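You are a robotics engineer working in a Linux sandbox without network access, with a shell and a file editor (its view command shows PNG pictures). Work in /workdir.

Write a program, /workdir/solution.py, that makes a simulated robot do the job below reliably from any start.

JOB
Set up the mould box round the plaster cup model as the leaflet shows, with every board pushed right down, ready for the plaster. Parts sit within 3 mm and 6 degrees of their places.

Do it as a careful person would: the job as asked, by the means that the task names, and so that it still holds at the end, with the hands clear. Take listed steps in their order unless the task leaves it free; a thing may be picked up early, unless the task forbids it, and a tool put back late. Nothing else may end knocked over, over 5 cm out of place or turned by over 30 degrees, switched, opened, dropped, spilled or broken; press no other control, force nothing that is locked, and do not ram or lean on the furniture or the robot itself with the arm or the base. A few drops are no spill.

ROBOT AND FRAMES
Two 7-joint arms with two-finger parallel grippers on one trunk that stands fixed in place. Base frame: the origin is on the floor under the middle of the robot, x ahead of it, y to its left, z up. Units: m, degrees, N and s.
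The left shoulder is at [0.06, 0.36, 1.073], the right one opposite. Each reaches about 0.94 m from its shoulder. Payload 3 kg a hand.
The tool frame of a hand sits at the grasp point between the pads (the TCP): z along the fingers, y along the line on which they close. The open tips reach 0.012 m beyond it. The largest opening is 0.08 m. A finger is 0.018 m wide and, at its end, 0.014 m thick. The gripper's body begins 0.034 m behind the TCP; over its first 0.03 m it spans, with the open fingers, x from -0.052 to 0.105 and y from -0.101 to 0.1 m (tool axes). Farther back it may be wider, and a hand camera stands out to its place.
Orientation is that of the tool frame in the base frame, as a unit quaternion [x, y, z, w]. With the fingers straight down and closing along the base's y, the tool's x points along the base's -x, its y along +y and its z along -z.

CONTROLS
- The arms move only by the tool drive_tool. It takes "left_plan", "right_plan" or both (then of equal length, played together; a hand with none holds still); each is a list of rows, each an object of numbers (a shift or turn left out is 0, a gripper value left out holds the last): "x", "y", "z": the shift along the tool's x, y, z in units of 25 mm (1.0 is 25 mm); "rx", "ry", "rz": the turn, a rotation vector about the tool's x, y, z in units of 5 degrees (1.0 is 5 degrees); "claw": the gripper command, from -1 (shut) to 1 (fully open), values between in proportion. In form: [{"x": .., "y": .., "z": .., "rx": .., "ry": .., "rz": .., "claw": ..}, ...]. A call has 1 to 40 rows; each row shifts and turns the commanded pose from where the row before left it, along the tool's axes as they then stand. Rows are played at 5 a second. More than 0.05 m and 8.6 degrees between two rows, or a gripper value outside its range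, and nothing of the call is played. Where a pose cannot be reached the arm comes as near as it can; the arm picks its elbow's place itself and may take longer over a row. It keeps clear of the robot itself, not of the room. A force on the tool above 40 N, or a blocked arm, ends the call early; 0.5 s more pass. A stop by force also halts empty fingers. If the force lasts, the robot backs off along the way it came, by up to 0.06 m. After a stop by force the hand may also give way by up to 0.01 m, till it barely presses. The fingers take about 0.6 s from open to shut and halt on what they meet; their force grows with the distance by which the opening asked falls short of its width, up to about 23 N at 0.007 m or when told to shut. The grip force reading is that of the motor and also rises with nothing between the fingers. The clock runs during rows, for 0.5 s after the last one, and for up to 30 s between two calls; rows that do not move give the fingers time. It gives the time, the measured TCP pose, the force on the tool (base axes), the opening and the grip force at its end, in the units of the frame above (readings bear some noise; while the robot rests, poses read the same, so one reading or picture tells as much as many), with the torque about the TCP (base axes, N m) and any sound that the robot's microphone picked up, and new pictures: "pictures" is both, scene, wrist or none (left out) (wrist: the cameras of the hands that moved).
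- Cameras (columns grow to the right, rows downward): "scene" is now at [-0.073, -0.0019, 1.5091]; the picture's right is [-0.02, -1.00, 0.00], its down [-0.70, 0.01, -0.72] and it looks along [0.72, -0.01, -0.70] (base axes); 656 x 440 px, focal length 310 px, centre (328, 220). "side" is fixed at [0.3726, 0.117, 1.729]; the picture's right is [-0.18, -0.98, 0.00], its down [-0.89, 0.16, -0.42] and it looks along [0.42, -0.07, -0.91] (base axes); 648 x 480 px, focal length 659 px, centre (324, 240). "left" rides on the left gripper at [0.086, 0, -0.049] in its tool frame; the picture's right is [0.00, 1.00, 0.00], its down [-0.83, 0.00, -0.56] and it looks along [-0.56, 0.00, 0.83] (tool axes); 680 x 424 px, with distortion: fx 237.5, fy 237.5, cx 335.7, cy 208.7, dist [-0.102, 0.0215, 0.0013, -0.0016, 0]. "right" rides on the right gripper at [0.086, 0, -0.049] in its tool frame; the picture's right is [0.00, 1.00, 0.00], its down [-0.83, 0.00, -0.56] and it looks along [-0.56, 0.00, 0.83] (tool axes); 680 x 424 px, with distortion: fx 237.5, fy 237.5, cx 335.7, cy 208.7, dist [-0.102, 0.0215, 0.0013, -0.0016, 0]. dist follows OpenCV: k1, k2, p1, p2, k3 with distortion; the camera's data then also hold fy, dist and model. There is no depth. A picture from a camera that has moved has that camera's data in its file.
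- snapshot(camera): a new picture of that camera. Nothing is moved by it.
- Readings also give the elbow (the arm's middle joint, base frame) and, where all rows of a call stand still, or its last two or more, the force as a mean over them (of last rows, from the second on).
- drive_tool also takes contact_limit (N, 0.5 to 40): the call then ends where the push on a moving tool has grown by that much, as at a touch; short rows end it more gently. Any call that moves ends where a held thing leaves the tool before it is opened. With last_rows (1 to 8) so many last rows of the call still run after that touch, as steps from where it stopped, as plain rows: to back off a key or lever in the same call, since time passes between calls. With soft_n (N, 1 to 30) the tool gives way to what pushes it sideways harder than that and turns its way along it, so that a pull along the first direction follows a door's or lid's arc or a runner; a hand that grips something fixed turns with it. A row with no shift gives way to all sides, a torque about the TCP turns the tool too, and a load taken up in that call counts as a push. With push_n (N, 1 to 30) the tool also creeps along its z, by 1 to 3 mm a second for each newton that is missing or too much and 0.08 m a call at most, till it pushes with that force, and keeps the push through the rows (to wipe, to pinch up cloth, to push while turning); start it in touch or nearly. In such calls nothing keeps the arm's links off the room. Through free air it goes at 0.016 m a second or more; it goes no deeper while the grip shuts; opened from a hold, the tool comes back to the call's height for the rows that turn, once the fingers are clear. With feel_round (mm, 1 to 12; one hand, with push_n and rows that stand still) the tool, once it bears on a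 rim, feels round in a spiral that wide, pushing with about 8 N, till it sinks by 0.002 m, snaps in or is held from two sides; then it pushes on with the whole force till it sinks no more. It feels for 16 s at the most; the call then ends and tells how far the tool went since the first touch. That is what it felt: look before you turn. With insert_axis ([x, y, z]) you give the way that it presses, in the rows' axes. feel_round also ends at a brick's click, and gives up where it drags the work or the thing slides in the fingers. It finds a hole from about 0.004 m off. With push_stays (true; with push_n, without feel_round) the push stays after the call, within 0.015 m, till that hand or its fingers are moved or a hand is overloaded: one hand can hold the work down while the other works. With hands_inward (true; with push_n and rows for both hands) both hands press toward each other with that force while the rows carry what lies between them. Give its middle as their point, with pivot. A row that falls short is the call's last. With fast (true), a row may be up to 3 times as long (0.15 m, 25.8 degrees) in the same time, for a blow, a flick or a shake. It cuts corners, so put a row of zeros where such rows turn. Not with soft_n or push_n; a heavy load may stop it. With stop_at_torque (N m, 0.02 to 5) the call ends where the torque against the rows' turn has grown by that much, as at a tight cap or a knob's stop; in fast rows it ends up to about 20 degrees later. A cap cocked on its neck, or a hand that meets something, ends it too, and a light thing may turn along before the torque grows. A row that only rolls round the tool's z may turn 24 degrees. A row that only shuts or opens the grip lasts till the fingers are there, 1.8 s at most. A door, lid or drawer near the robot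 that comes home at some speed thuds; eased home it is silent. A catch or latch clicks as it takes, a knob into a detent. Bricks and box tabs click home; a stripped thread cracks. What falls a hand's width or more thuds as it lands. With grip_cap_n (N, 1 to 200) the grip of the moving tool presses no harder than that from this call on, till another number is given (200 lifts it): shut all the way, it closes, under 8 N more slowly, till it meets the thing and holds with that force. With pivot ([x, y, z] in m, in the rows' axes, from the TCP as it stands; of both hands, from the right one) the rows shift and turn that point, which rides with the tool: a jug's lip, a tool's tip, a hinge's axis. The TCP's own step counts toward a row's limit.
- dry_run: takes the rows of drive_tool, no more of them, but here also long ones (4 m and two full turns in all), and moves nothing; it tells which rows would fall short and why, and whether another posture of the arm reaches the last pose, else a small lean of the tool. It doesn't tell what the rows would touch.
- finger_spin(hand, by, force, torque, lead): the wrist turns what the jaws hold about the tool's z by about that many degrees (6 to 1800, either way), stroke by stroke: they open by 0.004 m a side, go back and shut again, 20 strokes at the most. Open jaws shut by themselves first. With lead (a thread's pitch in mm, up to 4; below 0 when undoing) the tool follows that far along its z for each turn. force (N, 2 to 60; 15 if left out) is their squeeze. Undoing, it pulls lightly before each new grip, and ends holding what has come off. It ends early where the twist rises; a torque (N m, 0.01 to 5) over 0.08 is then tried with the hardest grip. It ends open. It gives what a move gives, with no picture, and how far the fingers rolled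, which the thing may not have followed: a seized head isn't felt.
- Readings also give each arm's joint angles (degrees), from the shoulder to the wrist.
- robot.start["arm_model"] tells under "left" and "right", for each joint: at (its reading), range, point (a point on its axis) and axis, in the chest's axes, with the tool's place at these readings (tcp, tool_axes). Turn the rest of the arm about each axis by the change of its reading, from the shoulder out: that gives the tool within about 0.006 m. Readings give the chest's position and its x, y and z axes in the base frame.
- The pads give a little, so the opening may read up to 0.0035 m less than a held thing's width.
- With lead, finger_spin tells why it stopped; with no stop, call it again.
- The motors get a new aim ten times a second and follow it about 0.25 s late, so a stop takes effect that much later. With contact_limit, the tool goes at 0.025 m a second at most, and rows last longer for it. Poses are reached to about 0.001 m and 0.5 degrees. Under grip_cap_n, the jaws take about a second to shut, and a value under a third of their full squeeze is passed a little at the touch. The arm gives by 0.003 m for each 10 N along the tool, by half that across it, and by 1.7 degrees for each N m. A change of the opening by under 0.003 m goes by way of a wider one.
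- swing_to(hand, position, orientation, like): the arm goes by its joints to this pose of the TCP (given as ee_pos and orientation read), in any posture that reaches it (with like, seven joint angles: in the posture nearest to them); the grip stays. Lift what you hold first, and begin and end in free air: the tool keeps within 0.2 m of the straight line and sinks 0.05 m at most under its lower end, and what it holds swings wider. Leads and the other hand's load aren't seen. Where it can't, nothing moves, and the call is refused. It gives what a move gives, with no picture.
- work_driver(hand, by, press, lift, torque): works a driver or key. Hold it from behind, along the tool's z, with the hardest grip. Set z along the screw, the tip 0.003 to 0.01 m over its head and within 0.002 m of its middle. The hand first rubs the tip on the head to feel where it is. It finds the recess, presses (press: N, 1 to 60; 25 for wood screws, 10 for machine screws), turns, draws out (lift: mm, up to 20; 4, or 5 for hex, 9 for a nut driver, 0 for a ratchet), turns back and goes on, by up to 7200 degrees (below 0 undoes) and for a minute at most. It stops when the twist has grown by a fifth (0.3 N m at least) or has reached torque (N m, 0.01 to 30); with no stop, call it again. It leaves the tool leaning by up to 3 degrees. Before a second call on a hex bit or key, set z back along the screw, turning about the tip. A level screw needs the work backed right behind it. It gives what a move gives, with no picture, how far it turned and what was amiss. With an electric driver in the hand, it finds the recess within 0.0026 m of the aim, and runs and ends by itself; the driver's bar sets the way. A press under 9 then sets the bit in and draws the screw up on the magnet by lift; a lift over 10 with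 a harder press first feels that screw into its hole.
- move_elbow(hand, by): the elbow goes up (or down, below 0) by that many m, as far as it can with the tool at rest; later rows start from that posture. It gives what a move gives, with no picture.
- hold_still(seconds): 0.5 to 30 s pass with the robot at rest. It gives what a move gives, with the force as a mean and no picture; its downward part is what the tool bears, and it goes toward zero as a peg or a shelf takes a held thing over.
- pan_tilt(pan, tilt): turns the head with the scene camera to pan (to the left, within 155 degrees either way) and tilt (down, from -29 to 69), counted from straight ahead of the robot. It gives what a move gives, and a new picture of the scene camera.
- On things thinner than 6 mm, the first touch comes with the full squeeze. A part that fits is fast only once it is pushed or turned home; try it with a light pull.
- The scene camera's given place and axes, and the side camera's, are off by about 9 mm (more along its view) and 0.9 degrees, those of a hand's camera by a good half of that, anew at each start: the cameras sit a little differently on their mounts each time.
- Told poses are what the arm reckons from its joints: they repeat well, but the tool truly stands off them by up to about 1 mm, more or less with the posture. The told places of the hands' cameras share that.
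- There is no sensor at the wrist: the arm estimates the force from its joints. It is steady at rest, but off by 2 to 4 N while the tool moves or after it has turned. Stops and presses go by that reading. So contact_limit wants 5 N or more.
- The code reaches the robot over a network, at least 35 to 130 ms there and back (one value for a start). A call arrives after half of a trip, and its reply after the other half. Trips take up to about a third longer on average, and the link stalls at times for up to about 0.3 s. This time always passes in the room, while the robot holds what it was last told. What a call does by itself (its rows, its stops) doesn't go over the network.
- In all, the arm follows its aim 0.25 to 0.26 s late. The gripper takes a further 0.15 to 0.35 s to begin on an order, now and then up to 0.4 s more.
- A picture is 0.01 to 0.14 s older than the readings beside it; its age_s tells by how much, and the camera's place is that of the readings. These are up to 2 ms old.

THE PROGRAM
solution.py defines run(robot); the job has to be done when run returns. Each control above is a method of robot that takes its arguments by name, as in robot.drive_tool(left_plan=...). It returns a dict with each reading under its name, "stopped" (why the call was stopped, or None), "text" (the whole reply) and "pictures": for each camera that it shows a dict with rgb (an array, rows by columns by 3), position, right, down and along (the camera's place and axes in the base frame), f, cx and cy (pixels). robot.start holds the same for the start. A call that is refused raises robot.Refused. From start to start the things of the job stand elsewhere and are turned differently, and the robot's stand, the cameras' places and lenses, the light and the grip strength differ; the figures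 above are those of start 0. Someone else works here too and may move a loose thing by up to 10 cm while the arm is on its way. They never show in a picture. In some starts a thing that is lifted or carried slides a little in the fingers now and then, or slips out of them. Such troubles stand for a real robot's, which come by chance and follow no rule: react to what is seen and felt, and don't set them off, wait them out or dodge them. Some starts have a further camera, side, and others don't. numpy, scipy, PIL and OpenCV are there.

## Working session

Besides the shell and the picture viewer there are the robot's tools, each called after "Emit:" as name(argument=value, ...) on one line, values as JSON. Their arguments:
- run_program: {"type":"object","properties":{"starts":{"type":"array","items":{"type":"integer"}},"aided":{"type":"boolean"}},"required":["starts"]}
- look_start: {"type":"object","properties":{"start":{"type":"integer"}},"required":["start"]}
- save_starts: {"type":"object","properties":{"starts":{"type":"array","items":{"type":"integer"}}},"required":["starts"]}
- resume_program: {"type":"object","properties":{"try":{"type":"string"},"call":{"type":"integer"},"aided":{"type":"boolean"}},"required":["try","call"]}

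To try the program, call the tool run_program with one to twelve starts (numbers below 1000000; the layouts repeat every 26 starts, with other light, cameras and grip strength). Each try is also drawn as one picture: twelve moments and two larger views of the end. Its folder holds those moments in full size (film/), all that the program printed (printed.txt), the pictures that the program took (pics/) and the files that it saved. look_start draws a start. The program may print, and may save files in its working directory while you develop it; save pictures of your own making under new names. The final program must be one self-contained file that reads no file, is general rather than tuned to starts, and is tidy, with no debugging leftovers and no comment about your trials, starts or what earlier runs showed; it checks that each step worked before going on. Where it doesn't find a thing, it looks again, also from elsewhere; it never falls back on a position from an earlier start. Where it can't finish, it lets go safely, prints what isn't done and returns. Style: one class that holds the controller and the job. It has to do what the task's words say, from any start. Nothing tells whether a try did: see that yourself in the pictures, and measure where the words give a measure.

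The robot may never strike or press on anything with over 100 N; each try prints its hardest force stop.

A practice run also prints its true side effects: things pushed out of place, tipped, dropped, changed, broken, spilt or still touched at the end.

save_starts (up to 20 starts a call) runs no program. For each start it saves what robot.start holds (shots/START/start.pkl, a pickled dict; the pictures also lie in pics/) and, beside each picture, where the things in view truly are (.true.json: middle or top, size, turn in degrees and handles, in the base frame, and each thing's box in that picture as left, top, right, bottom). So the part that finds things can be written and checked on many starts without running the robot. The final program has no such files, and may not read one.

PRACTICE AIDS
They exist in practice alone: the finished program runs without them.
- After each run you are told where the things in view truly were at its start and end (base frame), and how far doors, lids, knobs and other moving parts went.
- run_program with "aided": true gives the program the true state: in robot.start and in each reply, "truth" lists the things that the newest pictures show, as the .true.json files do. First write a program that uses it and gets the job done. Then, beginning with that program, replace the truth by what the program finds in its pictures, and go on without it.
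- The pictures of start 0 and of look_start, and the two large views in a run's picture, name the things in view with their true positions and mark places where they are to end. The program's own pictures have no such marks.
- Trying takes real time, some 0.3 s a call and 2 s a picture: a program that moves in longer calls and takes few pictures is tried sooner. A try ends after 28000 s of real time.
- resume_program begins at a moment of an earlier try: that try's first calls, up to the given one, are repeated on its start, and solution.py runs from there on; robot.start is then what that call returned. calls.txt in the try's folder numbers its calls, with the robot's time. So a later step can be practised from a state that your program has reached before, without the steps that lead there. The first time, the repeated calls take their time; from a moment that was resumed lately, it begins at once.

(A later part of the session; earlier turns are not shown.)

```bash
cd /workdir && cat src/f_job.py
```

```text
    # ------------------------------------------------------------------ getting ready

    def note(self, *words):
        pass

    def take_over(self, hand):
        """Make room for this hand by parking the other."""
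        if hand != self.active:
            self.park(OTHER[hand])
            self.active = hand

    def view_from(self, hand, frame):
        """A picture from this pose, or from the nearest that is clear of the trunk and the other hand."""
        frame = shifted(frame, (max(0.0, self.home[hand][0, 3] - frame[0, 3]), 0.0, 0.0))
        while gap(frame, self.home[OTHER[hand]]) < HANDS_APART:
            frame = shifted(frame, (0.0, 0.01 * np.sign(self.shoulder[hand][1]), 0.0))
        self.go(hand, self.within_reach(hand, frame), rest=2)
        return self.look(hand)

    def rise(self, hand):
        self.take_over(hand)
        if self.wound(hand):
            self.park(hand)
        here = self.aim[hand]
        self.go(hand, self.within_reach(hand, raised(here, max(0.0, HIGH - here[2, 3])), 0.005))
        if self.opening(hand) < OPEN - 0.005:
            self.set_fingers(hand, OPEN)

    def find_plate(self):
        """Find the plate roughly with the head's camera, looking about if need be."""
        self.plate = self.spot_plate(self.make_view('scene', self.robot.start['pictures']['scene']))
        for pan in (0, 35, -35, 70, -70):
            if self.plate is not None:
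                break
            for hand in HANDS:
                self.park(hand)
            self.plate = self.spot_plate(self.make_view('scene', self.call('pan_tilt', pan=pan, tilt=45)['pictures']['scene']))
        return self.plate is not None

    def set_up_camera(self, hand):
        """Calibrate a hand's camera on the plate."""
        side, rough = np.sign(self.shoulder[hand][1]), self.plate
        for attempt in range(4):
            self.rise(hand)
            self.plate, self.mount[hand] = rough, self.told_mount[hand]
            x, y, _ = rough[:3, 3]
            views = [self.view_from(hand, hand_pose((x - 0.08 - 0.04 * attempt, y, HIGH - 0.02), -10 * side))]
            self.white[hand] = self.measure_white(views[0], (x, y))
            self.plate = self.search_plate(views[0], rough, 0.14, np.arange(-45, 45, 3), (0.0, -0.018, 0.018))
            x, y, _ = self.plate[:3, 3]
            ahead = self.azimuth(hand, (x, y)) + 20 * side
            for z, yaw, tilt in ((0.88, 60, 0), (0.88, -60, 0), (0.87, 0, 18), (0.89, 0, -14)):
                views.append(self.view_from(hand, hand_pose((x, y, z), ahead + yaw, tilt)))
            good = self.calibrate(views)
            self.note('calibrated', hand, good, self.plate[:3, 3], yaw_of(self.plate))
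            if good:
                return True
        return False

    def get_ready(self):
        """Set up both hand cameras, take stock, and turn the plate's frame to face the leaflet."""
        if not self.find_plate():
            raise Stuck('the casting plate was not found')
        for hand in HANDS[::-1]:
            if not self.set_up_camera(hand):
                raise Stuck(f'the {hand} hand cannot see the plate clearly')
        self.middle = self.plate[:3, 3]
        self.table_map = self.grid(self.middle, MAP_HALF, MAP_CELL, TABLE)
        self.note_surroundings(self.survey())
        ahead = np.degrees(np.arctan2(self.middle[1], self.middle[0])) if self.leaflet is None else yaw_of(self.leaflet)
        self.plate = self.plate @ pose(yaw=90.0 * round((ahead - yaw_of(self.plate)) / 90.0))

    def survey(self):
        """Look over the table from above, with either hand, until every part that is still wanted has been found.

        Returns the views.
        """
        views = []
        for hand, scale, yaw in ((self.active, 1.0, 0), (OTHER[self.active], 0.8, -30), (OTHER[self.active], 1.5, 40)):
            self.rise(hand)
            side = np.sign(self.shoulder[hand][1])
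            for x, y in ((-0.10, 0.17), (-0.27, 0.08), (-0.27, -0.10), (-0.10, -0.19), (-0.02, 0.0)):
                spot = self.middle + (scale * x, scale * y * side, 0.0)
                views.append(self.view_from(hand, hand_pose((*spot[:2], HIGH - 0.01), side * yaw, -8)))
            self.check_boards(views[-5:])
            if self.leaflet is None:
                self.leaflet = self.find_leaflet(views[-5:])
            self.take_stock(views)
            self.note('survey', dict(self.missing()), self.plate[:2, 3], [(part.kind, part.frame[:3, 3], part.frame[2, :3]) for part in self.loose if part.stray])
            if not self.missing():
                self.check_small_parts(views[-5:])
                break
        return views

    def check_boards(self, views):
        """Follow the plate, and reopen the step of any board that no longer stands in its seat and isn't held by others."""
        standing = [step for step in self.steps if step.done and step.kind in BOARD]
        if not self.follow_plate(views[-1]):
            for step in standing:
                step.done = False
            self.follow_plate(views[-1])
            for step in standing:
                step.done = True
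        for step in standing:
            if step.kind == standing[-1].kind and not any(self.in_place(view, step) for view in views[::-1]):
                step.done = step.checked = False

    def check_small_parts(self, views):
        """While the box is still open, reopen the step of a key or of the ring that has been knocked out of its seat."""
        if any(part.stray for part in self.loose) or any(step.done and step.kind == 'dark' for step in self.steps):
            return
        for step in self.steps:
            if step.done and step.kind in ('key', 'ring') and not self.still_seated(views, step):
                close = self.close_views(step.kind, self.plate @ step.seat)
                if len(close) > 1 and self.follow_plate(close[-1]) and not self.still_seated(close, step):
                    step.done = step.checked = False
                    self.loose.append(Record(kind=step.kind, frame=self.plate @ step.seat, stray=True))

    # ------------------------------------------------------------------ handling

    def travel(self, hand, goal, opening=None):
        """Go to a pose by the lowest way that keeps the hand and its load clear of everything."""
        self.take_over(hand)
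        start, cloud = self.aim[hand], self.obstacles()
        bodies = [(np.eye(4), finger_boxes(max(self.opening(hand), opening or 0.0)) + body_boxes())]
        if self.load is not None:
            bodies.append((inverse(self.load.grip), part_boxes(self.load.kind)))
        for height in np.arange(max(start[2, 3], goal[2, 3]), HIGH + 0.1, 0.015):
            up, over = (raised(end, height - end[2, 3]) for end in (start, goal))
            path = [self.within_reach(hand, frame, 0.004) for frame in [up] + self.between(hand, up, over, 0.035)]
            if all(min(self.clearance(frame @ offset, boxes, cloud), lowest(frame @ offset, boxes) - TABLE) > 0.014
                   for frame in path for offset, boxes in bodies):
                break
        return self.go(hand, path[0], *path, path[-1], goal, opening=opening, rest=2, step=0.036)

    def grasp(self, hand, kind, goal):
        """Go straight down round a thing and shut the fingers. Returns whether they hold its width."""
        self.settle(hand, raised(goal, self.aim[hand][2, 3] - goal[2, 3]), tries=1)
        stopped = self.move(hand, goal, step=0.02, contact_limit=8.0)
        if not stopped:
            self.settle(hand, goal, tries=1)
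            self.set_fingers(hand, 0.0)
        self.note('grasp', kind, bool(stopped), self.miss(hand, goal)[0], self.opening(hand))
        return not stopped and self.holds(hand, kind)

    def holds(self, hand, kind):
        return -0.0045 < self.opening(hand) - HOLD[kind][0] < 0.0015

    def let_go(self, hand, opening, way=(0.0, 0.0, 0.0)):
        """Open the fingers, draw them back along this way in the tool's axes, and lift the hand."""
        self.set_fingers(hand, opening)
        self.load, self.aim[hand] = None, self.tool(hand)
        back = self.aim[hand] @ pose(-0.03 * np.array(way))
        self.go(hand, back, self.within_reach(hand, raised(back, HOVER), 0.003), step=0.02, rest=2)

    def slide_plate(self, slide):
        """Draw the plate over the table."""
        before = self.plate
        kind, plan = self.plan_slide(slide)
        self.note('slide', kind, slide, plan and (plan.hand, float(plan.cost)))
        if plan is None:
            return
        hand = plan.hand
        self.travel(hand, raised(plan.pick, HOVER + 0.02), self.wide(kind))
        if not self.follow_plate(self.look(hand)) or gap(self.plate, before) > 0.006:
            self.survey()
            return
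        goal = shifted(plan.pick, self.plate[:3, 3] - before[:3, 3])
        if self.grasp(hand, kind, goal):
            self.move(hand, shifted(goal, slide), step=0.012, rest=2)
            self.note('slid', self.force(hand))
            self.plate = shifted(self.plate, (self.tool(hand)[:3, 3] - goal[:3, 3]) * (1, 1, 0))
        self.let_go(hand, self.wide(kind))
        if not self.follow_plate(self.look(hand)):
            self.survey()

    def viewpoints(self, plan, part, turn):
        """Poses of the hand from which to look at a part before it is gripped, as they follow from its latest frame."""
        if part.kind in ROUND:
            for height in (OVER_ALL - TABLE, HOVER):
                yield raised(part.frame @ turn @ plan.grip, height)
            return
        over = turn @ shifted(plan.grip, (min(0.0, -0.009 - plan.grip[0, 3]), 0.0, HOVER))
        beside = [self.within_reach(plan.hand, part.frame @ shifted(over, (0.0, side, 0.03)), 0.01) for side in (-0.05, 0.05)]
        _, frame = self.best_pose(plan.hand, beside, self.wide(part.kind), self.obstacles())
        if frame is not None:
            yield frame
        yield part.frame @ over

    def pick(self, plan, part):
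        """Take up a part. Returns whether it is in the hand."""
        hand, kind, views = plan.hand, part.kind, []
        turn = inverse(part.frame) @ plan.pick @ inverse(plan.grip)
        self.stands = [stand for stand in self.stands if gap(stand, part.frame) > 0.004]
        for goal in self.viewpoints(plan, part, turn):
            if not self.travel(hand, self.within_reach(hand, goal, 0.004), self.wide(kind)):
                self.refused.append((hand, plan.pick))
                return False
            views = views * (kind in BOARD) + [self.look(hand)]
            found = self.locate(views, part)
            self.note('hover', kind, None if found is None else found[:3, 3] - part.frame[:3, 3])
            if found is None and (kind in ROUND or len(views) > 1):
                return False
            part.frame = part.frame if found is None else found
        frame = part.frame @ turn
        if found is None:
            return False
        if kind in BOARD:
            self.go(hand, self.within_reach(hand, raised(frame @ plan.grip, 0.04), 0.003), step=0.025)
        if not self.grasp(hand, kind, frame @ plan.grip):
            self.let_go(hand, self.wide(kind))
            return False
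        held = between_pads(inverse(self.tool(hand)) @ frame)
        self.loose = [other for other in self.loose if other is not part]
        self.load = Record(kind=kind, hand=hand, grip=inverse(held), source=self.tool(hand) @ held, view=self.look(hand))
        self.load.mark, self.load.share = self.fit_held(self.load.view, held)
        self.note('taken', self.load.mark[:3, 3] - held[:3, 3], self.load.share)
        return not self.move(hand, raised(self.aim[hand], 0.03), step=0.012)

    def unslipped(self, view, step):
        """Whether the load sits in the fingers as it did when it was taken; if not, its new grip is noted."""
        load = self.load
        if not self.holds(load.hand, load.kind):
            self.note('LOST', self.opening(load.hand))
            return False
        if load.kind in BOARD and self.unchanged(view) > 0.68:
            return True
        frame, share = self.fit_held(view, load.mark, SLIDES)
        if load.kind in BOARD and share < 0.7:
            swung = self.fit_held(view, load.mark, SWINGS)
            frame, share = swung if swung[1] > 0.7 else (frame, share)
        points = [(side * BOARD_HALF * (load.kind in BOARD), 0.0, 0.0) for side in (-1, 1)]
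        slip = min(np.abs(apply(before @ frame, points) - points)[:, ::2].max() for before in (inverse(load.mark), load.grip))
        self.note('held', float(slip), float(share), self.opening(load.hand))
        leeway = 1.0 + 0.3 * step.slips
        if slip < leeway * 0.0027 and share * leeway ** 2 > 0.4 * load.share:
            return True
        step.slips += 1
        if load.kind in BOARD and share > 0.7:
            load.grip = inverse(between_pads(frame))
        return False

    def set_down(self, frame):
        """Stand the load at this frame, on the table or in its slot of the rack, and let go of it."""
        load, hand = self.load, self.load.hand
        if self.opening(hand) > 0.004:
            self.travel(hand, self.within_reach(hand, raised(frame @ load.grip, 0.04), 0.003))
            for aside in (0.0, 0.0015, -0.0015, 0.003, -0.003):
                goal = frame @ pose((0.0, aside, 0.0)) @ load.grip
                self.go(hand, raised(goal, 0.03), step=0.008, rest=2)
                self.settle(hand, raised(goal, 0.03))
                self.move(hand, raised(goal, -0.008), step=0.003, contact_limit=7.0)
                self.note('set down', self.miss(hand, goal)[0])
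                if frame[2, 3] < TABLE + 0.002 or self.miss(hand, goal)[0][2] > -0.01 or not self.holds(hand, load.kind):
                    break
        self.let_go(hand, self.wide(load.kind))

    def place_pose(self, step):
        """How the load is to be turned in its seat for the easiest pose of the hand, or None if there is none."""
        load, seat = self.load, self.plate @ step.seat
        turns = [pose(yaw=yaw) for yaw in ((0.0, 180.0) if load.kind in BOARD else np.arange(0.0, 360.0, 15.0))]
        _, frame = self.best_pose(load.hand, [seat @ turn @ load.grip for turn in turns], self.wide(load.kind), self.obstacles())
        return None if frame is None else inverse(seat) @ frame @ inverse(load.grip)

    def sight(self, step):
        """Look at the load and at the plate under it. Returns whether both are as they should be."""
        load = self.load
        view, before = self.look(load.hand), self.plate
        if not self.unslipped(view, step):
            return False
        seen = self.follow_plate(view, [(view.tool @ inverse(load.grip), part_boxes(load.kind))])
        self.note('plate', seen, self.plate[:3, 3] - before[:3, 3], float(yaw_of(self.plate) - yaw_of(before)))
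        return seen

    def put(self, plan, step):
        """Carry the load to its seat and lower it in. Returns whether it is past every rim."""
        load, hand, gates = self.load, plan.hand, GATES[step.kind]
        step.misses = 0
        turn = inverse(self.plate @ step.seat) @ plan.place @ inverse(plan.grip)

        def goal(height):
            return raised(self.plate @ step.seat @ turn @ pose((*HOPS[step.misses], 0.0)) @ load.grip, height)

        for _ in range(3):
            before = self.plate
            over = goal(max(gates[0][0] + 0.014, OVER_ALL - 0.04 - (self.plate @ step.seat)[2, 3]))
            if not self.travel(hand, self.within_reach(hand, over, 0.004)) or not self.sight(step):
                return False
            if gap(self.plate, before) < 0.005:
                break
            turn = self.place_pose(step)
            if turn is None:
                return False
        foot = inverse(load.grip)[:3, 3]
        self.go(hand, goal(gates[0][0]), step=0.02, rest=2)
        for start, end in gates:
            while True:
                if not self.sight(step):
                    return False
                self.move(hand, goal(start))
                self.settle(hand, goal(start), foot)
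                before = self.miss(hand, goal(start), foot)
                stopped = self.move(hand, goal(end), step=0.003, rest=2, contact_limit=10.0)
                short = -self.miss(hand, goal(max(end, 0.0)))[0][2]
                self.note('PUSH', step.misses, bool(stopped), float(short), end, 'before', *before, 'after', self.miss(hand, goal(0.0), foot)[0][:2], self.force(hand))
                if not self.holds(hand, load.kind):
                    return False
                if short < (0.0016 if end > 0.0 else 0.0022):
                    break
                self.move(hand, goal(start), step=0.004, rest=2)
                step.misses += 1
                if step.misses == len(HOPS):
                    return False
        if end > 0.0:
            stopped = self.move(hand, goal(-0.003), step=0.004, contact_limit=12.0)
            self.note('down', bool(stopped), float(-self.miss(hand, goal(0.0))[0][2]), self.force(hand))
        return True

    def touch(self, hand, frame, spare, force):
        """Bring the shut fingertips down on something that stands up to spare over this pose, till they push that hard."""
        self.travel(hand, self.within_reach(hand, raised(frame, max(0.02, spare + 0.015)), 0.003), 0.0)
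        self.go(hand, raised(frame, spare + 0.006), step=0.02)
        self.move(hand, raised(frame, -0.014), step=0.003, contact_limit=force)
        self.aim[hand] = self.tool(hand)

    def lift_off(self, hand):
        self.move(hand, raised(self.aim[hand], 0.008), step=0.004, rest=0)
        self.go(hand, self.within_reach(hand, raised(self.aim[hand], 0.025), 0.003), step=0.02)

    def press(self, step, along):
        """Push a board down with the shut fingertips near this place along it. Returns how high its top still stands."""
        hand, frame = self.plan_press(step.kind, self.plate @ step.seat, along, step)
        if hand is None:
            return np.inf
        self.touch(hand, frame, step.proud, 30.0)
        step.proud = max(0.0, -self.miss(hand, frame)[0][2])
        self.note('pressed', step.kind, along, float(step.proud), self.force(hand))
        self.lift_off(hand)
        return step.proud

    def press_home(self, step):
        """Press a board in the middle, and at its ends too if it stands proud. Returns whether it is right down."""
        for _ in range(3):
            if self.press(step, 0.0) < 0.0016:
                return True
            self.press(step, -0.045)
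            self.press(step, 0.045)
        return self.press(step, 0.0) < 0.002
```

```bash
cd /workdir && cat src/d_find.py
```

```text
    # ------------------------------------------------------------------ the parts

    def things(self, but=None):
        """All that is known to stand on the table or the plate, as (kind, frame)."""
        return [('spindle', self.plate @ pose((0.0, 0.0, PLATE_THICK)))] * (but != 'spindle') \
            + [(step.kind, self.plate @ step.seat) for step in self.steps if step.done and step is not but] \
            + [(part.kind, part.frame) for part in self.loose if part is not but]

    def solids(self, but=None):
        return [(frame, part_boxes(kind)) for kind, frame in self.things(but)]

    def screens(self, but=None):
        """The solids that may hide a part: the other things, the plate and the rack."""
        return self.solids(but) + [(self.plate, part_boxes('plate'))] + [(frame, part_boxes('slot')) for frame in self.rack]

    def spot_round(self, view, kind, floor=TABLE):
        """Frames on this floor at which the picture shows a patch of a round part's colour and outline."""
        material, rings = {'cup': 'brass', 'ring': 'black'}.get(kind, kind), CUP_PIN if kind == 'cup' else ROUND[kind]
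        skin, eye = round_skin(rings, 24), self.eye(view)
        match, found = self.colour(view, material) * self.clear_pixels(view), []
        for level in (0.45, 0.65, 0.85, 0.25):
            for patch in cv2.findContours((match > level).astype(np.uint8), cv2.RETR_LIST, cv2.CHAIN_APPROX_NONE)[0]:
                moments = cv2.moments(patch)
                if moments['m00'] < 6:
                    continue
                ray = self.rays(view, [(moments['m10'] / moments['m00'], moments['m01'] / moments['m00'])])[0]
                if ray[2] > -0.35:
                    continue
                middle = eye + ray * (floor + (rings[0][1] + rings[-1][1]) / 2 - eye[2]) / ray[2]
                frame = pose((middle[0], middle[1], floor))
                wanted = cv2.convexHull(self.project(view, apply(frame, skin)).astype(np.float32))
                hull = cv2.convexHull(patch.astype(np.float32))
                common = cv2.intersectConvexConvex(wanted, hull)[0]
                overlap = common / (cv2.contourArea(wanted) + cv2.contourArea(hull) - common)
                if overlap * moments['m00'] / cv2.contourArea(hull) > (0.33 if kind == 'cup' else 0.55) \
                        and all(gap(frame, other) > 0.006 for other in found) and self.plausible(view, kind, frame):
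                    found.append(frame)
        return found

    def plausible(self, view, kind, frame):
        """Whether a patch isn't a drawing on the leaflet, and a brass pin has the cup's white top round it."""
        if self.behind_leaflet(frame[:3, 3]):
            return False
        if kind != 'cup':
            return True
        top = apply(frame, round_skin([(0.012, CUP_PIN[0][1])], 24))
        return self.sample(view, top[None], self.colour(view, 'cup'))[0].mean() > (0.65 if frame[2, 3] == TABLE else 0.4)

    def fit_part(self, views, kind, guess, but=None):
        """Fit a part that stands upright near the guess; a board is also tried farther along its length."""
        screens = self.solids(but) + [(self.plate, part_boxes('plate'))]
        if kind in ROUND:
            return self.fit(views, lambda n: shifted(guess, (*n, 0.0)), [shape_of(kind, screens)], (0.01, 0.01), (5, 3, 2))
        screens.append((guess, [((-RACK_HALF, -0.09, -RACK_FLOOR), (RACK_HALF, 0.09, RACK_HEIGHT - RACK_FLOOR))]))

        def fit_from(start):
            return self.fit(views, lambda n: shifted(start, (*n[:2], 0.0)) @ pose(yaw=n[2]), [shape_of(kind, screens)],
                            (0.01, 0.01, 3.0), (7, 4, 2.5, 2))

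        best = fit_from(guess)
        first = best.frame
        slides = (0.004, 0.009) if but else (0.012, 0.025, 0.04) if 0.3 < best.share < 0.68 else ()
        for slide, side in product(slides, (-1, 1)):
            fit = fit_from(first @ pose((side * slide, 0.0, 0.0)))
            if fit.ends * fit.share > 1.05 * best.ends * best.share:
                best = fit
        return best

    def filled(self, view, kind, frame, but=None):
        """The share of a part's top that shows its colour, if it stands at this frame; None if that can't be seen."""
        if kind in BOARD:
            height, cuts = BOARD[kind]
            points = np.array([(x, 0.0, height) for x in np.linspace(-0.075, 0.075, 31)
                               if all(abs(x - at) > GROOVE_WIDTH for at, depth in cuts if depth > 0)])
        else:
            radius, height = (CUP_PIN if kind == 'cup' else ROUND[kind])[-1]
            points = round_skin([({'key': 0.005, 'cup': 0.0015}.get(kind, 0.7 * radius), height - 0.001)], 16)
        points = apply(frame, points)
        points = points[~hidden(self.eye(view), points, self.solids(but), 0.002)]
        if len(points) < 8:
            return None
        match, shown = self.sample(view, points[None], self.colour(view, shape_of(kind, []).material), self.clear_pixels(view))
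        return match[shown > 0.99].mean() if (shown > 0.99).sum() >= 8 else None

    def spot_boards(self, views, kind, middle, span, floor=TABLE + RACK_FLOOR):
        """Frames of upright boards, found by the narrow top edge that the views agree on; the best first."""
        cell = 0.002
        level = self.grid(middle, span + BOARD_HALF, cell, floor + BOARD[kind][0])
        total, weight = 0.0, 1e-3
        for view in views:
            clear = self.clear_pixels(view)
            match, shown = self.sample(view, level, self.colour(view, kind if kind == 'bar' else kind + ' top') * clear, clear)
            total, weight = total + match, weight + shown
        top = (total / weight * (weight > min(1.5, len(views) - 0.5))).astype(np.float32) ** 2
        scores = []
        for yaw in range(0, 180, 3):
            along, across, _ = np.abs(apply(pose(yaw=-yaw), self.grid((0, 0), 0.1, cell, 0.0))).transpose(2, 0, 1)
            inside = (along < BOARD_HALF) & (across < 0.004)
            around = (along < BOARD_HALF + 0.015) & (across < 0.02) & ((across > 0.008) | (along > BOARD_HALF + 0.003))
            scores.append(cv2.filter2D(top, -1, (inside / inside.sum() - 0.8 * around / around.sum()).astype(np.float32)))
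        score, yaws, found = np.max(scores, 0), 3 * np.argmax(scores, 0), []
        while score.max() > 0.2 and len(found) < 4:
            at = np.unravel_index(score.argmax(), score.shape)
            found.append(pose((*level[at][:2], floor), yaws[at]))
            along, across, _ = np.abs(apply(inverse(found[-1]), level)).transpose(2, 0, 1)
            score[(along < 2 * BOARD_HALF) & (across < 0.025)] = 0.0
        return found

    def find_leaflet(self, views):
        """The leaflet's frame, from the marks on it that two views share: x points behind it, y along its foot."""
        sift, points = cv2.SIFT_create(), []
        marks = [sift.detectAndCompute(cv2.cvtColor(view.rgb, cv2.COLOR_RGB2GRAY), self.clear_pixels(view).astype(np.uint8))
                 for view in views]
        for (first, (spots, looks)), (second, (others, like)) in combinations(zip(views, marks), 2):
            base = self.eye(second) - self.eye(first)
            if np.linalg.norm(base) < 0.05 or min(len(spots), len(others)) < 2:
                continue
            pairs = [a for a, b in cv2.BFMatcher().knnMatch(looks, like, k=2) if a.distance < 0.8 * b.distance]
            if not pairs:
                continue
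            one = self.rays(first, [spots[pair.queryIdx].pt for pair in pairs])
            two = self.rays(second, [others[pair.trainIdx].pt for pair in pairs])
            normal = np.cross(one, two)
            size = np.maximum(np.linalg.norm(normal, axis=1), 1e-6)
            depth = (np.cross(base, two) * normal).sum(1) / size ** 2
            good = (np.abs(normal @ base) / size < 0.002) & (size > 0.12) & (depth > 0.05)
            points += list((self.eye(first) + depth[:, None] * one)[good])
        points = np.reshape(points, (-1, 3)) - (*self.plate[:2, 3], TABLE)
        points = points[(points[:, 2] > 0.04) & (points[:, 2] < LEAFLET_HEIGHT) & (np.hypot(*points[:, :2].T) < 0.45)]
        best = (12, None)
        for yaw, lean in product(range(0, 360, 2), np.tan(np.radians(np.arange(10, 41, 3)))):
            foot = points @ (heading(yaw) - (0, 0, lean))
            counts = np.convolve(np.histogram(foot, np.arange(0.08, 0.4, 0.004))[0], (1, 1), 'valid')
            if counts.max() > best[0]:
                best = (counts.max(), pose((*self.plate[:2, 3], TABLE), yaw) @ pose((0.084 + 0.004 * counts.argmax(), 0, 0), 0.0,
                                                                                  np.degrees(np.arctan(lean))))
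        return best[1]

    def find_round(self, views, kind, floor=TABLE):
        """The fits of the round parts of a kind that several views agree to stand on this floor, the surest first."""
        spots = [(number, frame) for number, view in enumerate(views) for frame in self.spot_round(view, kind, floor)]
        found = []
        while spots:
            groups = [[spot for spot in spots if gap(spot[1], frame) < 0.005] for _, frame in spots]
            group = max(groups, key=len)
            eyes = np.array([self.eye(views[number]) for number, _ in group])
            spots = [spot for spot in spots if gap(spot[1], group[0][1]) > 0.012]
            if np.ptp(eyes, axis=0).max() > 0.06:
                fit = self.fit_part([views[number] for number, _ in group], kind, group[0][1])
                found += [fit] * bool(fit.share > 0.6)
        return found

    def find_racked(self, views, kind, count):
        """Add so many boards of a kind to the loose parts, as far as they stand upright beside the plate."""
        boards = [part for part in self.loose if part.kind in BOARD]
        guesses = self.spot_boards(views, kind, self.plate[:3, 3], 0.4)
        if kind == 'pale':
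            guesses[count:count] = [part.frame @ pose((0.0, side * RACK_PITCH, 0.0)) for part, side in product(boards, (-1, 1))]
        wanted = len(boards) + count

        def vacant(frame):
            return self.off_plate(frame) and all(gap(frame, part.frame) > 0.1 or abs((inverse(part.frame) @ frame)[1, 3]) > 0.02
                                                 for part in boards)

        for guess in guesses:
            if len(boards) < wanted and vacant(guess):
                fit = self.fit_part(views, kind, guess)
                self.note('racked', kind, fit.frame[:2, 3], fit.share)
                if self.backdrop is not None and 0.25 < fit.share < 0.75:
                    top = pose((0.0, 0.0, BOARD[kind][0]))
                    leaning = [self.fit_stray(views, kind, fit.frame @ top @ nudge((0, 0, 0, lean, 0, 0)) @ inverse(top)) for lean in (0.0, -0.14, 0.14)]
                    self.note('free fit', max(other.share for other in leaning), np.degrees(np.arcsin(max(leaning, key=lambda other: other.share).frame[2, :2])))
                    fit = max([fit] + [other for other in leaning if other.share > max(0.66, fit.share + 0.08)], key=lambda other: other.share)
                if fit.share > 0.45 and vacant(fit.frame):
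                    boards.append(self.settled(kind, fit.frame))
                    self.loose.append(boards[-1])

    def silhouette_score(self, views, kind):
        """A function that tells, for many poses of a part, how much of its colour they explain that nothing else does."""
        floor, maps = self.table_map.reshape(-1, 3), []
        alike = [(frame, part_boxes(kind)) for other, frame in self.things() if other == kind]
        for view in views:
            eye = self.eye(view)
            match, shown = self.sample(view, self.table_map, self.colour(view, kind), self.clear_pixels(view))
            gain = (match - 0.45) * shown
            gain[(gain > 0) & (self.backdrop | hidden(eye, floor, alike, 0.003).reshape(gain.shape))] = 0.0
            hit = np.minimum(first_hit(eye, floor, self.screens(), 0.0), 1.0)
            maps.append((np.float32(eye - floor[0]), cv2.GaussianBlur(gain, (0, 0), 0.7), (1.0 - hit.reshape(gain.shape)) * (eye[2] - TABLE)))

        def score(places, turns, points, normals):
            points, normals = np.float32(turns @ points.T + (places - floor[0])[..., None]), np.float32(turns @ normals.T)
            total = 0.3 * np.minimum(points[:, 2].min(1), 0.0)
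            for eye, gain, screen in maps:
                back = eye[:, None] - points
                column, row = ((eye[axis] - back[:, axis] * eye[2] / back[:, 2]) / MAP_CELL for axis in (0, 1))
                facing = np.maximum((back * normals).sum(1), 0.0) / np.linalg.norm(back, axis=1)
                shown = points[:, 2] > cv2.remap(screen, column, row, cv2.INTER_NEAREST) - 0.003
                total += (facing * shown * cv2.remap(gain, column, row, cv2.INTER_LINEAR)).sum(1) / len(maps)
            return total

        return score

    def spot_stray(self, views, kind):
        """Likely frames of a part that may lie any way up, the best first: many guesses climb to where its colour is."""
        score, random = self.silhouette_score(views, kind), self.random
        places = self.table_map[self.off_ground(self.table_map) < 0.08]
        places = random.choice(places, 30000) + random.uniform(0.005, 0.11, (30000, 1)) * (0, 0, 1)
        turns = Rotation.random(len(places), random).as_matrix()
        places = np.tile(places[np.argsort(-score(places, turns, *hull_samples('key', 12, random)[:2]))[:2000]], (5, 1))
        turns = turns[:len(places)]
        for count, samples, spread in ((600, 100, 0.02), (200, 150, 0.012), (80, 300, 0.006), (40, 800, 0.003)):
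            points, normals, middle = hull_samples(kind, samples, random)
            scores = score(places, turns, points, normals)
            order, crowd = [], Counter()
            for guess in np.argsort(-scores):
                cell = tuple(places[guess, :2] // 0.03)
                crowd[cell] += 1
                order += [guess] * (crowd[cell] <= count // 8)
            order = order[:count]
            places, turns, scores = places[order], turns[order], scores[order]
            for _ in range(80):
                shift, turn = spread * random.random((len(order), 1)) * random.normal(size=(2, len(order), 3))
                moved, turned = places + shift, Rotation.from_rotvec(1.5 * turn / points.max()).as_matrix() @ turns
                new = score(moved, turned, points, normals)
                better = new > scores
                places[better], turns[better], scores[better] = moved[better], turned[better], new[better]
        frames = []
        for best in np.argsort(-scores):
            frame = rigid(places[best], turns[best])
            if scores[best] > 0.0 and all(KDTree(apply(other, points)).query(apply(frame, points))[0].max() > 0.015 for other in frames):
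                frames.append(frame)
                self.note('spot', frame[:3, 3], scores[best] * 1e4)
        return [frame @ flip @ pose(-middle) for frame in frames[:6] for flip in (pose(), pose(pitch=180.0))]

    def spot_cup(self, views):
        """Likely frames of the cup, which has the table's colour, from the place at which the views agree on its pin."""
        pins = [fit for floor in np.arange(TABLE - 0.034, PLATE_TOP + 0.04, 0.004) for fit in self.find_round(views, 'cup', floor)]
        return self.ways_to_rest('cup', max(pins, key=lambda fit: fit.count).frame) if pins else []

    def ways_to_rest(self, kind, frame, but=None):
        """The turns of a round part at this frame in which it would about touch what is under it."""
        def room(skin):
            return min(skin[:, 2].min() - TABLE, *(distance(apply(inverse(at), skin), boxes) for at, boxes in self.screens(but)))

        return [each for each in every_way_up(kind, frame) if abs(room(apply(each, part_skin(kind)))) < 0.008]

    def fit_stray(self, views, kind, guess, but=None):
        """Fit a part that may lie any way up near the guess."""
        shapes = [shape_of(name, self.screens(but)) for name in [kind] + ['cup body'] * (kind == 'cup')]
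        middle = pose(part_skin(kind).mean(0))
        return self.fit(views, lambda n: guess @ middle @ nudge(n) @ inverse(middle), shapes, (0.01,) * 3 + (0.15,) * 3, (8, 5, 3, 2))

    def settled(self, kind, frame):
        """A loose part at a freely fitted frame: one that stands upright and can be taken as usual, or a stray."""
        leans = (lean_of(frame) > ((4.0, 4.0) if kind in ROUND else (9.0 if kind == 'bar' else 4.7, 1.5))).any()
        if leans or kind in ROUND and not self.off_plate(frame):
            return Record(kind=kind, frame=frame, stray=True)
        x, y, z = frame[:3, 3]
        floor = min((TABLE, TABLE + RACK_FLOOR, PLATE_TOP - GROOVE_DEPTH, PLATE_TOP), key=lambda level: abs(level - z))
        return Record(kind=kind, frame=pose((x, y, floor if abs(floor - z) < 0.003 else z), yaw_of(frame)), stray=False)

    def find_stray(self, views, kind):
        """Look for one more part of a kind, lying anywhere and any way up. Returns whether one was found."""
        def merit(fit):
            return fit.share * fit.count * (kind not in DISCS or fit.frame[2, 2] > -0.1)

        guesses = self.spot_cup(views) if kind == 'cup' else self.spot_stray(views, kind)
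        best = max((self.fit_stray(views, kind, guess) for guess in guesses), key=merit, default=None)
        if best is None:
            return False
        for _ in range(8):
            if 0.4 < best.share < 0.75:
                shaken = best.frame @ nudge(self.random.normal(size=6) * np.repeat((0.004, 0.05), 3))
                best = max(best, self.fit_stray(views, kind, shaken), key=merit)
        self.note('stray fits', kind, [(round(float(best.share), 2), best.count)])
        if best.share < 0.66 or best.count < len(views) * (60 if kind in BOARD else 16):
            return False
        for step in self.steps:
            if step.kind == kind and not step.done and step.source is not None and apart(kind, self.plate @ step.seat, best.frame) < 0.003:
                step.done = True
                return True
        self.loose.append(self.settled(kind, best.frame))
        return True

    def off_plate(self, frame):
        return np.abs(apply(inverse(self.plate), frame[:3, 3])[:2]).max() > PLATE_HALF

    def table_votes(self, views):
        """For each cell of the table's map, how many views show it bare, and how many covered by something unknown."""
        bodies = [apply(frame, part_skin(kind)) for kind, frame in self.things() + [('plate', self.plate)]]
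        bare, covered = 0.0, 0.0
        for view in views:
            clear = cv2.erode(self.clear_pixels(view, bodies), np.ones((7, 7)), borderValue=0)
            table, shown = self.sample(view, self.table_map, self.colour(view, 'table'), clear)
            bare, covered = bare + (shown > 0.99) * table, covered + (shown > 0.99) * (1.0 - table)
        return bare, covered

    def behind_leaflet(self, points):
        return np.zeros(points.shape[:-1], bool) if self.leaflet is None else apply(inverse(self.leaflet), points)[..., 0] > 0.0

    def off_ground(self, points):
        """How far these points lie outside the stretch of table on which the parts first stood."""
        return (points[..., :2] @ self.ground[:, :2].T + self.ground[:, 2]).max(-1)

    def note_surroundings(self, views):
        """Note the rack, the stretch of table that the parts stand on, and what is to be seen beyond it."""
        self.rack = [part.frame for part in self.loose if part.kind in BOARD]
        self.stands = [part.frame for part in self.loose if part.kind in ROUND]
        feet = [apply(frame, part_skin(kind))[:, :2] for kind, frame in self.things() + [('plate', self.plate)]]
        self.ground = ConvexHull(np.vstack(feet)).equations
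        beyond = (self.table_votes(views)[1] > 0.7) & (self.off_ground(self.table_map) > 0.02)
        self.backdrop = (cv2.dilate(np.uint8(beyond), np.ones((5, 5))) > 0) | self.behind_leaflet(self.table_map)

    def take_stock(self, views):
        """Note every loose part, and all else that is in the way, from these views."""
        self.loose = []
        wanted = self.missing()
        for kind in filter(wanted.get, ROUND):
            found = [Record(kind=kind, frame=fit.frame, stray=False) for fit in self.find_round(views, kind) if self.off_plate(fit.frame)]
            self.loose += found[:wanted[kind]]
        for kind in filter(wanted.get, ('dark', 'bar', 'pale')):
            self.find_racked(views, kind, wanted[kind])
        slots = [apply(part.frame, part_skin('slot')) for part in self.loose if part.kind in BOARD and not part.stray
                 and abs(part.frame[2, 3] - TABLE - RACK_FLOOR) < 0.003]
        while self.backdrop is not None and any([self.find_stray(views, kind) for kind in self.missing()]):
            pass
        bare, covered = self.table_votes(views)
        taken = cv2.morphologyEx(np.uint8((covered > 0.7) & (bare < 0.5 + 0.15 * covered)), cv2.MORPH_OPEN, np.ones((2, 2)))
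        points = self.table_map[taken > 0] + (0.0, 0.0, RACK_HEIGHT)
        self.clutter = np.vstack([points[~self.behind_leaflet(points)]] + slots)

    def missing(self):
        """How many parts of each kind are neither in place nor known to lie somewhere."""
        return Counter(step.kind for step in self.steps if not step.done) - Counter(part.kind for part in self.loose)

    def locate(self, views, part):
        """Where a part that was last seen close by stands now, or None."""
        def guesses():
            yield part.frame
            if part.kind in ROUND:
                yield from self.spot_round(views[-1], part.kind, part.frame[2, 3])
            else:
                for frame in self.spot_boards(views, part.kind, part.frame[:3, 3], 0.02, part.frame[2, 3]):
                    yield frame @ pose(yaw=180.0 * (abs(wrap(yaw_of(frame) - yaw_of(part.frame))) > 90))

        for guess in guesses():
            if gap(guess, part.frame) < 0.012:
                fit = self.fit_part(views, part.kind, guess, part)
                if fit.share > 0.6 and fit.count > 20 and (self.filled(views[-1], part.kind, fit.frame, part) or 0.0) > 0.5:
                    return fit.frame
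        return None

    def fit_held(self, view, start, slides=()):
        """Fit the part that the hand holds, from this frame in the tool's and, for a board, from these slides of it.

        Returns its frame in the tool's, and the share of its edges that fit.
        """
        kind = self.load.kind
        screens = self.solids() + [(self.plate, part_boxes('plate'))]
        if kind in ROUND:
            fit = self.fit([view], lambda n: view.tool @ start @ pose((*n, 0.0)),
                           [shape_of('cup body' if kind == 'cup' else kind, screens)], (0.004, 0.0007), (8, 4, 2))
        else:
            pivot = pose(pinch_point(kind, inverse(start)))

            def fit_from(sink, swing):
                begin = raised(view.tool @ pivot @ pose(pitch=swing), -sink)
                return self.fit([view], lambda n: begin @ nudge(n) @ inverse(pivot) @ start, [shape_of(kind, screens)],
                                (0.002, 0.0005, 0.002, 0.005, 0.03, 0.005), (10, 6, 3, 2))

            fits = [fit_from(*slide) for slide in [(0.0, 0.0), *slides]]
            fit = max(fits, key=lambda fit: fit.share ** 2 * fit.count * fit.ends * (1.3 if fit is fits[0] else 1.0))
        return inverse(view.tool) @ fit.frame, fit.share

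    def unchanged(self, view):
        """The share of the load's edges that are just where the picture showed them when it was taken."""
        load, shape = self.load, shape_of(self.load.kind, self.screens())
        edges = shape.edges(apply(inverse(load.mark), self.mount[load.hand][:3, 3]))
        (_, weight, before, _), (seen, plain, pixels, _) = (self.find_edges(each, each.tool @ load.mark, edges, shape, 2)
                                                            for each in (load.view, view))
        again = (plain > 0) & (np.linalg.norm(pixels - before, axis=1) < 0.8)
        return weight[again].sum() / max(weight[seen].sum(), 1e-6)

    def still_seated(self, views, step):
        """Whether views from several sides agree that a round part is in its seat, in height too."""
        seat = self.plate @ step.seat
        fit = self.fit(views, lambda n: shifted(seat, n), [shape_of(step.kind, self.screens(step))], (0.004,) * 3, (5, 3, 2))
        self.note('still seated', step.kind, len(views), fit.numbers, fit.share)
        return fit.share > 0.5 and np.linalg.norm(fit.numbers) < 0.0023

    def in_place(self, view, step):
        """Whether the picture shows a step's part in its seat."""
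        seat = self.plate @ step.seat
        screens = self.solids(step) + [(self.plate, part_boxes('plate'))]
        fit = self.fit([view], lambda n: shifted(seat, (*n, 0.0)), [shape_of(step.kind, screens)], (0.003, 0.003), (5, 3, 2))
        filled = self.filled(view, step.kind, fit.frame, step)
        self.note('in place', step.kind, fit.numbers, fit.share, fit.count, filled)
        return fit.share > 0.5 and gap(fit.frame, seat) < 0.0025 and (filled or 0.0) > 0.4
```

```bash
cd /workdir && sed -n 275,345p src/a_head.py; cat dev/sub.py; cat dev/mkresume.py; cat dev/tail.py; cat dev/final_tail.py; cat /tmp/t63.txt | head -40
```

```text
    """The frame of a part just over the origin, held with this grip as nearly upright as the table lets the hand tilt."""
    if kind in BOARD:
        return np.eye(4)
    frame = tip_pose(np.clip(np.degrees(np.arctan2(-grip[2, 0], -grip[2, 2])), -42.0, 26.0)) @ inverse(grip)
    skin = apply(frame, part_skin(kind))
    return shifted(frame, -np.r_[skin[:, :2].mean(0), min(skin[:, 2].min(), 0.0)])


def every_way_up(kind, frame):
    """A round part at this frame, turned every way about its middle; the cup is turned about its pin."""
    pivot, step = (pose((0.0, 0.0, CUP_PIN[0][1] + 0.0035)), 20) if kind == 'cup' else (pose(part_skin(kind).mean(0)), 45)
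    return [pose((frame @ pivot)[:3, 3], yaw, lean) @ inverse(pivot) for lean in range(0, 91 if kind in DISCS else 181, step)
            for yaw in np.linspace(0.0, 360.0, 1 + int(360 / step * np.sin(np.radians(lean))), endpoint=False)]


def round_grips(kind, frame):
    """Ways to take a round part that lies at this frame, as (cost, the hand's pose in that frame, the width that it holds)."""
    for yaw, tilt in product(range(0, 360, 20), (0, 15, -20, -40)):
        yield 0.01 * abs(tilt), pose(yaw=yaw) @ grip_pose(kind, tilt), HOLD[kind][0]
    waist, toward = apply(frame, (0.0, 0.0, WAIST[kind])), np.degrees(np.arctan2(frame[1, 2], frame[0, 2]))
    for yaw, tilt, dip in product(range(0, 360, 30 if kind == 'key' else 180), (0, 14, 28, -15, -30, -45), (0.007, 0.0035)):
        grip = inverse(frame) @ raised(pose(waist, toward + yaw), -dip) @ tip_pose(tilt)
        lean = np.degrees(np.arccos(np.clip(standing(kind, grip)[2, 2], -1.0, 1.0)))
        yield 0.3 + 0.06 * lean + 100.0 * (0.007 - dip) + 3.0 * (yaw % 180 != 0), grip, HOLD[kind][0]


def board_grips(kind):
    """Ways to take a board however it lies, as (cost, the hand's pose in the board's frame, the width that it holds)."""
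    height, cuts = BOARD[kind]
    # The fingers pinch an edge.
    for edge, tilt, yaw in product((0, 90, 180, 270), (0, -25, 25, -45, 45), (0, 180)):
        half, out = (BOARD_HALF, height / 2) if edge % 180 == 0 else (height / 2, BOARD_HALF)
        for along in np.linspace(0.012 - half, half - 0.012, 1 + 2 * int(half / 0.02)):
            rim = pose((0.0, 0.0, height / 2), 0.0, edge) @ hand_pose((along, 0.0, out), yaw, tilt)
            yield 0.015 * abs(tilt) + 10.0 * abs(along), rim @ pose((0.0, 0.0, 0.019 - TIP)), BOARD_THICK
    # The fingers span a board from one face: a low one as it is, a tall one with a finger's corner dipped into a cut.
    cut = cuts[0][1] * (height > OPEN)
    for end, face, yaw, tilt in product((-1, 1), (-1, 1), (0, 180), (-35, -25, 25) if cut else (0, -20, 20)):
        side = np.sign(tilt)
        aside, dip = GROOVE_WIDTH / 2 * heading(2 * abs(tilt))[:2] - (0.0, 0.0004) if cut else (0.0, BOARD_THICK - 0.002)
        across = nudge((end * (GROOVE_AT if cut else 0.035), 0.0, (height - cut) / 2, face * np.pi / 2, 0.0, 0.0)) @ pose(yaw=yaw)
        grip = across @ hand_pose((-side * aside, 0.0, BOARD_THICK / 2 - dip), 0.0, tilt) @ pose((-0.009 * side, 0.0, -TIP))
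        yield 0.5 + 0.01 * abs(tilt + 15), grip, height - abs(cut)


def way_in(kind, grip):
    """The way along which a hand comes to a part, in its own axes: straight ahead, or square to a face that it spans."""
    normal = grip[1, :3]
    return normal * np.sign(normal[2]) if kind in BOARD and abs(normal[1]) < 0.5 else np.array([0.0, 0.0, 1.0])


def pinch_point(kind, grip):
    """The middle of the patch by which the pads hold a board, in the tool frame."""
    pad, half = box_skin((-0.009, 0.0, -0.006), (0.009, 0.0, TIP), 0.002), BOARD[kind][0] / 2
    beyond = (np.abs(apply(grip, pad) - (0.0, 0.0, half)) - (BOARD_HALF, BOARD_THICK / 2, half)).max(1)
    return pad[beyond <= max(beyond.min(), 0.0)].mean(0)


def can_stand(grip):
    """Whether a board can be stood upright on the table from this grip."""
    return grip[2, 2] < -0.7 and lowest(grip, body_boxes()) > 0.012


def hand_skin(opening):
    """Points all over a hand, in its own frame."""
    return np.vstack([box_skin(*box, 0.01) for box in finger_boxes(opening) + body_boxes()])


def apart(kind, first, second):
    """How far a part at the second frame stands out from the same part at the first."""
    return KDTree(apply(first, part_skin(kind))).query(apply(second, part_skin(kind)))[0].max()
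def sub(p, pairs):
    s=open(p).read()
    for a,b in pairs:
        assert s.count(a)==1, (p,a,s.count(a))
        s=s.replace(a,b)
    open(p,'w').write(s)
# usage: mkresume.py run start view [max_attempts] -> builds solution.py that goes on from that view with a survey; prints the call
from off import *
import base64, zlib
run, s, i = sys.argv[1], sys.argv[2], int(sys.argv[3]); most = int(sys.argv[4]) if len(sys.argv) > 4 else 99
L = Log(run, s); m, _ = L.at(i)
if m.backdrop is None: upgrade(L, m)
m.loose = [p for p in m.loose if not (p.kind == 'key' and getattr(p, 'stray', False))]
for p in m.loose: p.stray = getattr(p, 'stray', False)
if not os.environ.get('KEEP'): m.load = None
state = {k: v for k, v in vars(m).items() if k not in ('robot', 'reading', 'table_map', 'random', 'count', 'armed', 'dropped')}
start = {k: v for k, v in L.start.items() if k not in ('truth',)}
start['pictures'] = {c: {k: v for k, v in p.items() if k != 'rgb'} for c, p in start['pictures'].items()}
blob = base64.b64encode(zlib.compress(pickle.dumps((start, state)))).decode()
extra = open(os.environ['EXTRA']).read() if os.environ.get('EXTRA') else ''
tail = open('tail.py').read() + f'''

class Resumed(Logged):
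    tried = 0

    def get_ready(self):
        self.survey()

    def attempt(self, step):
        self.tried += 1
        if self.tried > {most}:
            raise Stuck('enough')
        return super().attempt(step)
{extra}


def run(robot):
    import base64, zlib
    start, state = pickle.loads(zlib.decompress(base64.b64decode("{blob}")))
    job = Resumed(Record(start=start))
    vars(job).update(state)
    job.robot = robot
    job.reading.update(robot.start)
    job.table_map = job.grid(job.middle, MAP_HALF, MAP_CELL, TABLE)
    logged_run(job, start)
'''
open('/tmp/resume_tail.py', 'w').write(tail)
os.system('/workdir/build.sh /tmp/resume_tail.py')
print('call', L.log[i]['call'])


import copy, pickle, time, traceback
np.set_printoptions(precision=4, suppress=True, linewidth=200)


class Logged(MouldBox):
    def __init__(self, robot):
        self.log, self.lines, self.count = [], [], 0
        super().__init__(robot)

    def state(self):
        load = self.load and Record(**{k: v for k, v in vars(self.load).items() if k != 'view'})
        return copy.deepcopy({k: v for k, v in dict(vars(self), load=load).items() if k not in ('robot', 'log', 'lines', 'reading', 'clutter', 'table_map', 'backdrop', 'random', 'rng')})

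    def call(self, control, **arguments):
        self.count += 1
        reply = super().call(control, **arguments)
        heard = [line for line in reply['text'].split('\n') if 'sound' in line or 'hear' in line]
        if reply.get('stopped') or heard:
            self.note('  !', control, (reply.get('stopped') or '')[:80], *heard, self.tool(self.active or 'left')[:3, 3], self.reading[(self.active or 'left') + '_joint angles'])
        return reply

    def look(self, camera):
        view = super().look(camera)
        kept = copy.copy(view)
        kept.colours = {}
        self.log.append(dict(view=kept, call=self.count, state=self.state(), clutter=self.clutter, truth=self.reading.get('truth'), elbow=self.reading[camera + '_elbow'], joints=self.reading[camera + '_joint angles']))
        self.lines.append('      [view %d call %d]' % (len(self.log) - 1, self.count))
        return view

    def note(self, *words):
        self.lines.append('%4d %6.1f ' % (self.count, self.reading['time']) + ' '.join('%.4f' % w if isinstance(w, float) else str(w) for w in words).replace('array', ''))


def logged_run(job, start):
    try:
        job.run()
    except Exception:
        print(traceback.format_exc()[-700:])
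    pickle.dump(dict(start=dict(start), log=job.log, end=job.state(), backdrop=job.backdrop), open('log.pkl', 'wb'))
    open('notes.txt', 'w').write('\n'.join(job.lines) + '\n')


def run(robot):
    logged_run(Logged(robot), robot.start)


def run(robot):
    MouldBox(robot).run()
d0 11/128 v67 pale has plan
d0 11/128 v67 dark lean 25 14 mid [ 0.709 -0.065  0.796] z 0.739 0.854 without (kind, helps, can take) [('bar', False, False), ('pale', True, True)] alone True no plate True
d9 11/132 v64 pale lean 89 86 mid [ 0.591 -0.051  0.763] z 0.740 0.785 without (kind, helps, can take) [('dark', True, False), ('pale', False, True)] alone True no plate True
d9 11/132 v64 dark lean 51 2 mid [ 0.72  -0.065  0.771] z 0.739 0.803 without (kind, helps, can take) [('dark', False, True), ('bar', False, False), ('pale', False, False), ('pale', False, True)] alone False no plate False
d9 11/132 v64 pale has plan
d10 11/132 v75 pale lean 89 85 mid [ 0.59  -0.051  0.762] z 0.740 0.784 without (kind, helps, can take) [('pale', False, True), ('dark', False, False)] alone False no plate True
d10 11/132 v75 dark has plan
d10 11/132 v75 pale has plan
d10 11/132 v75 dark lean 51 2 mid [ 0.72  -0.065  0.771] z 0.739 0.802 without (kind, helps, can take) [('bar', False, False), ('pale', False, False), ('dark', False, True), ('pale', False, True)] alone False no plate False
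d11 11/133 v60 dark lean 113 178 mid [ 0.734 -0.073  0.783] z 0.761 0.804 without (kind, helps, can take) [('dark', False, True)] alone False no plate True
d12 11/133 v71 dark lean 115 180 mid [ 0.734 -0.076  0.784] z 0.762 0.806 without (kind, helps, can take) [('dark', False, True)] alone False no plate False
d12 11/133 v71 dark has plan
d15 11/135 v91 pale has plan
d15 11/135 v91 dark lean 90 90 mid [ 0.651 -0.026  0.79 ] z 0.739 0.841 without (kind, helps, can take) [('dark', False, True), ('bar', False, False), ('pale', False, True), ('pale', True, True)] alone True no plate True
d15 11/135 v91 pale has plan
d17 11/135 v113 pale has plan
d17 11/135 v113 bar lean 92 171 mid [ 0.786 -0.1    0.766] z 0.760 0.771 without (kind, helps, can take) [] alone False no plate False
13/142 v78 dark lean 91 159 mid [ 0.711 -0.19   0.743] z 0.737 0.748 without (kind, helps, can take) [('dark', False, True)] alone False no plate False
13/142 v78 dark has plan
13/143 v97 pale lean 29 0 mid [ 0.708 -0.132  0.793] z 0.753 0.833 without (kind, helps, can take) [('dark', False, False), ('bar', False, False), ('pale', False, False)] alone True no plate False
13/144 v81 dark has plan
13/144 v81 pale lean 17 13 mid [ 0.767 -0.055  0.81 ] z 0.751 0.868 without (kind, helps, can take) [('dark', True, True)] alone True no plate False
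13/144 v87 dark has plan
13/144 v87 bar lean 0 14 mid [0.853 0.015 0.775] z 0.739 0.811 without (kind, helps, can take) [] alone True no plate False
22/179 v90 dark lean 124 179 mid [ 0.789 -0.103  0.788] z 0.759 0.816 without (kind, helps, can take) [('bar', False, False), ('dark', False, False)] alone False no plate False
22/179 v90 dark lean 8 1 mid [ 0.799 -0.14   0.787] z 0.743 0.831 without (kind, helps, can take) [('dark', True, False)] alone True no plate False
22/183 v73 pale lean 83 62 mid [ 0.738 -0.018  0.768] z 0.740 0.796 without (kind, helps, can take) [('bar', False, False)] alone True no plate False
22/183 v83 pale lean 86 72 mid [ 0.739 -0.029  0.766] z 0.740 0.793 without (kind, helps, can take) [('bar', False, False)] alone True no plate False
22/183 v94 pale lean 89 67 mid [ 0.737 -0.041  0.768] z 0.761 0.775 without (kind, helps, can take) [('bar', False, False)] alone False no plate False
```

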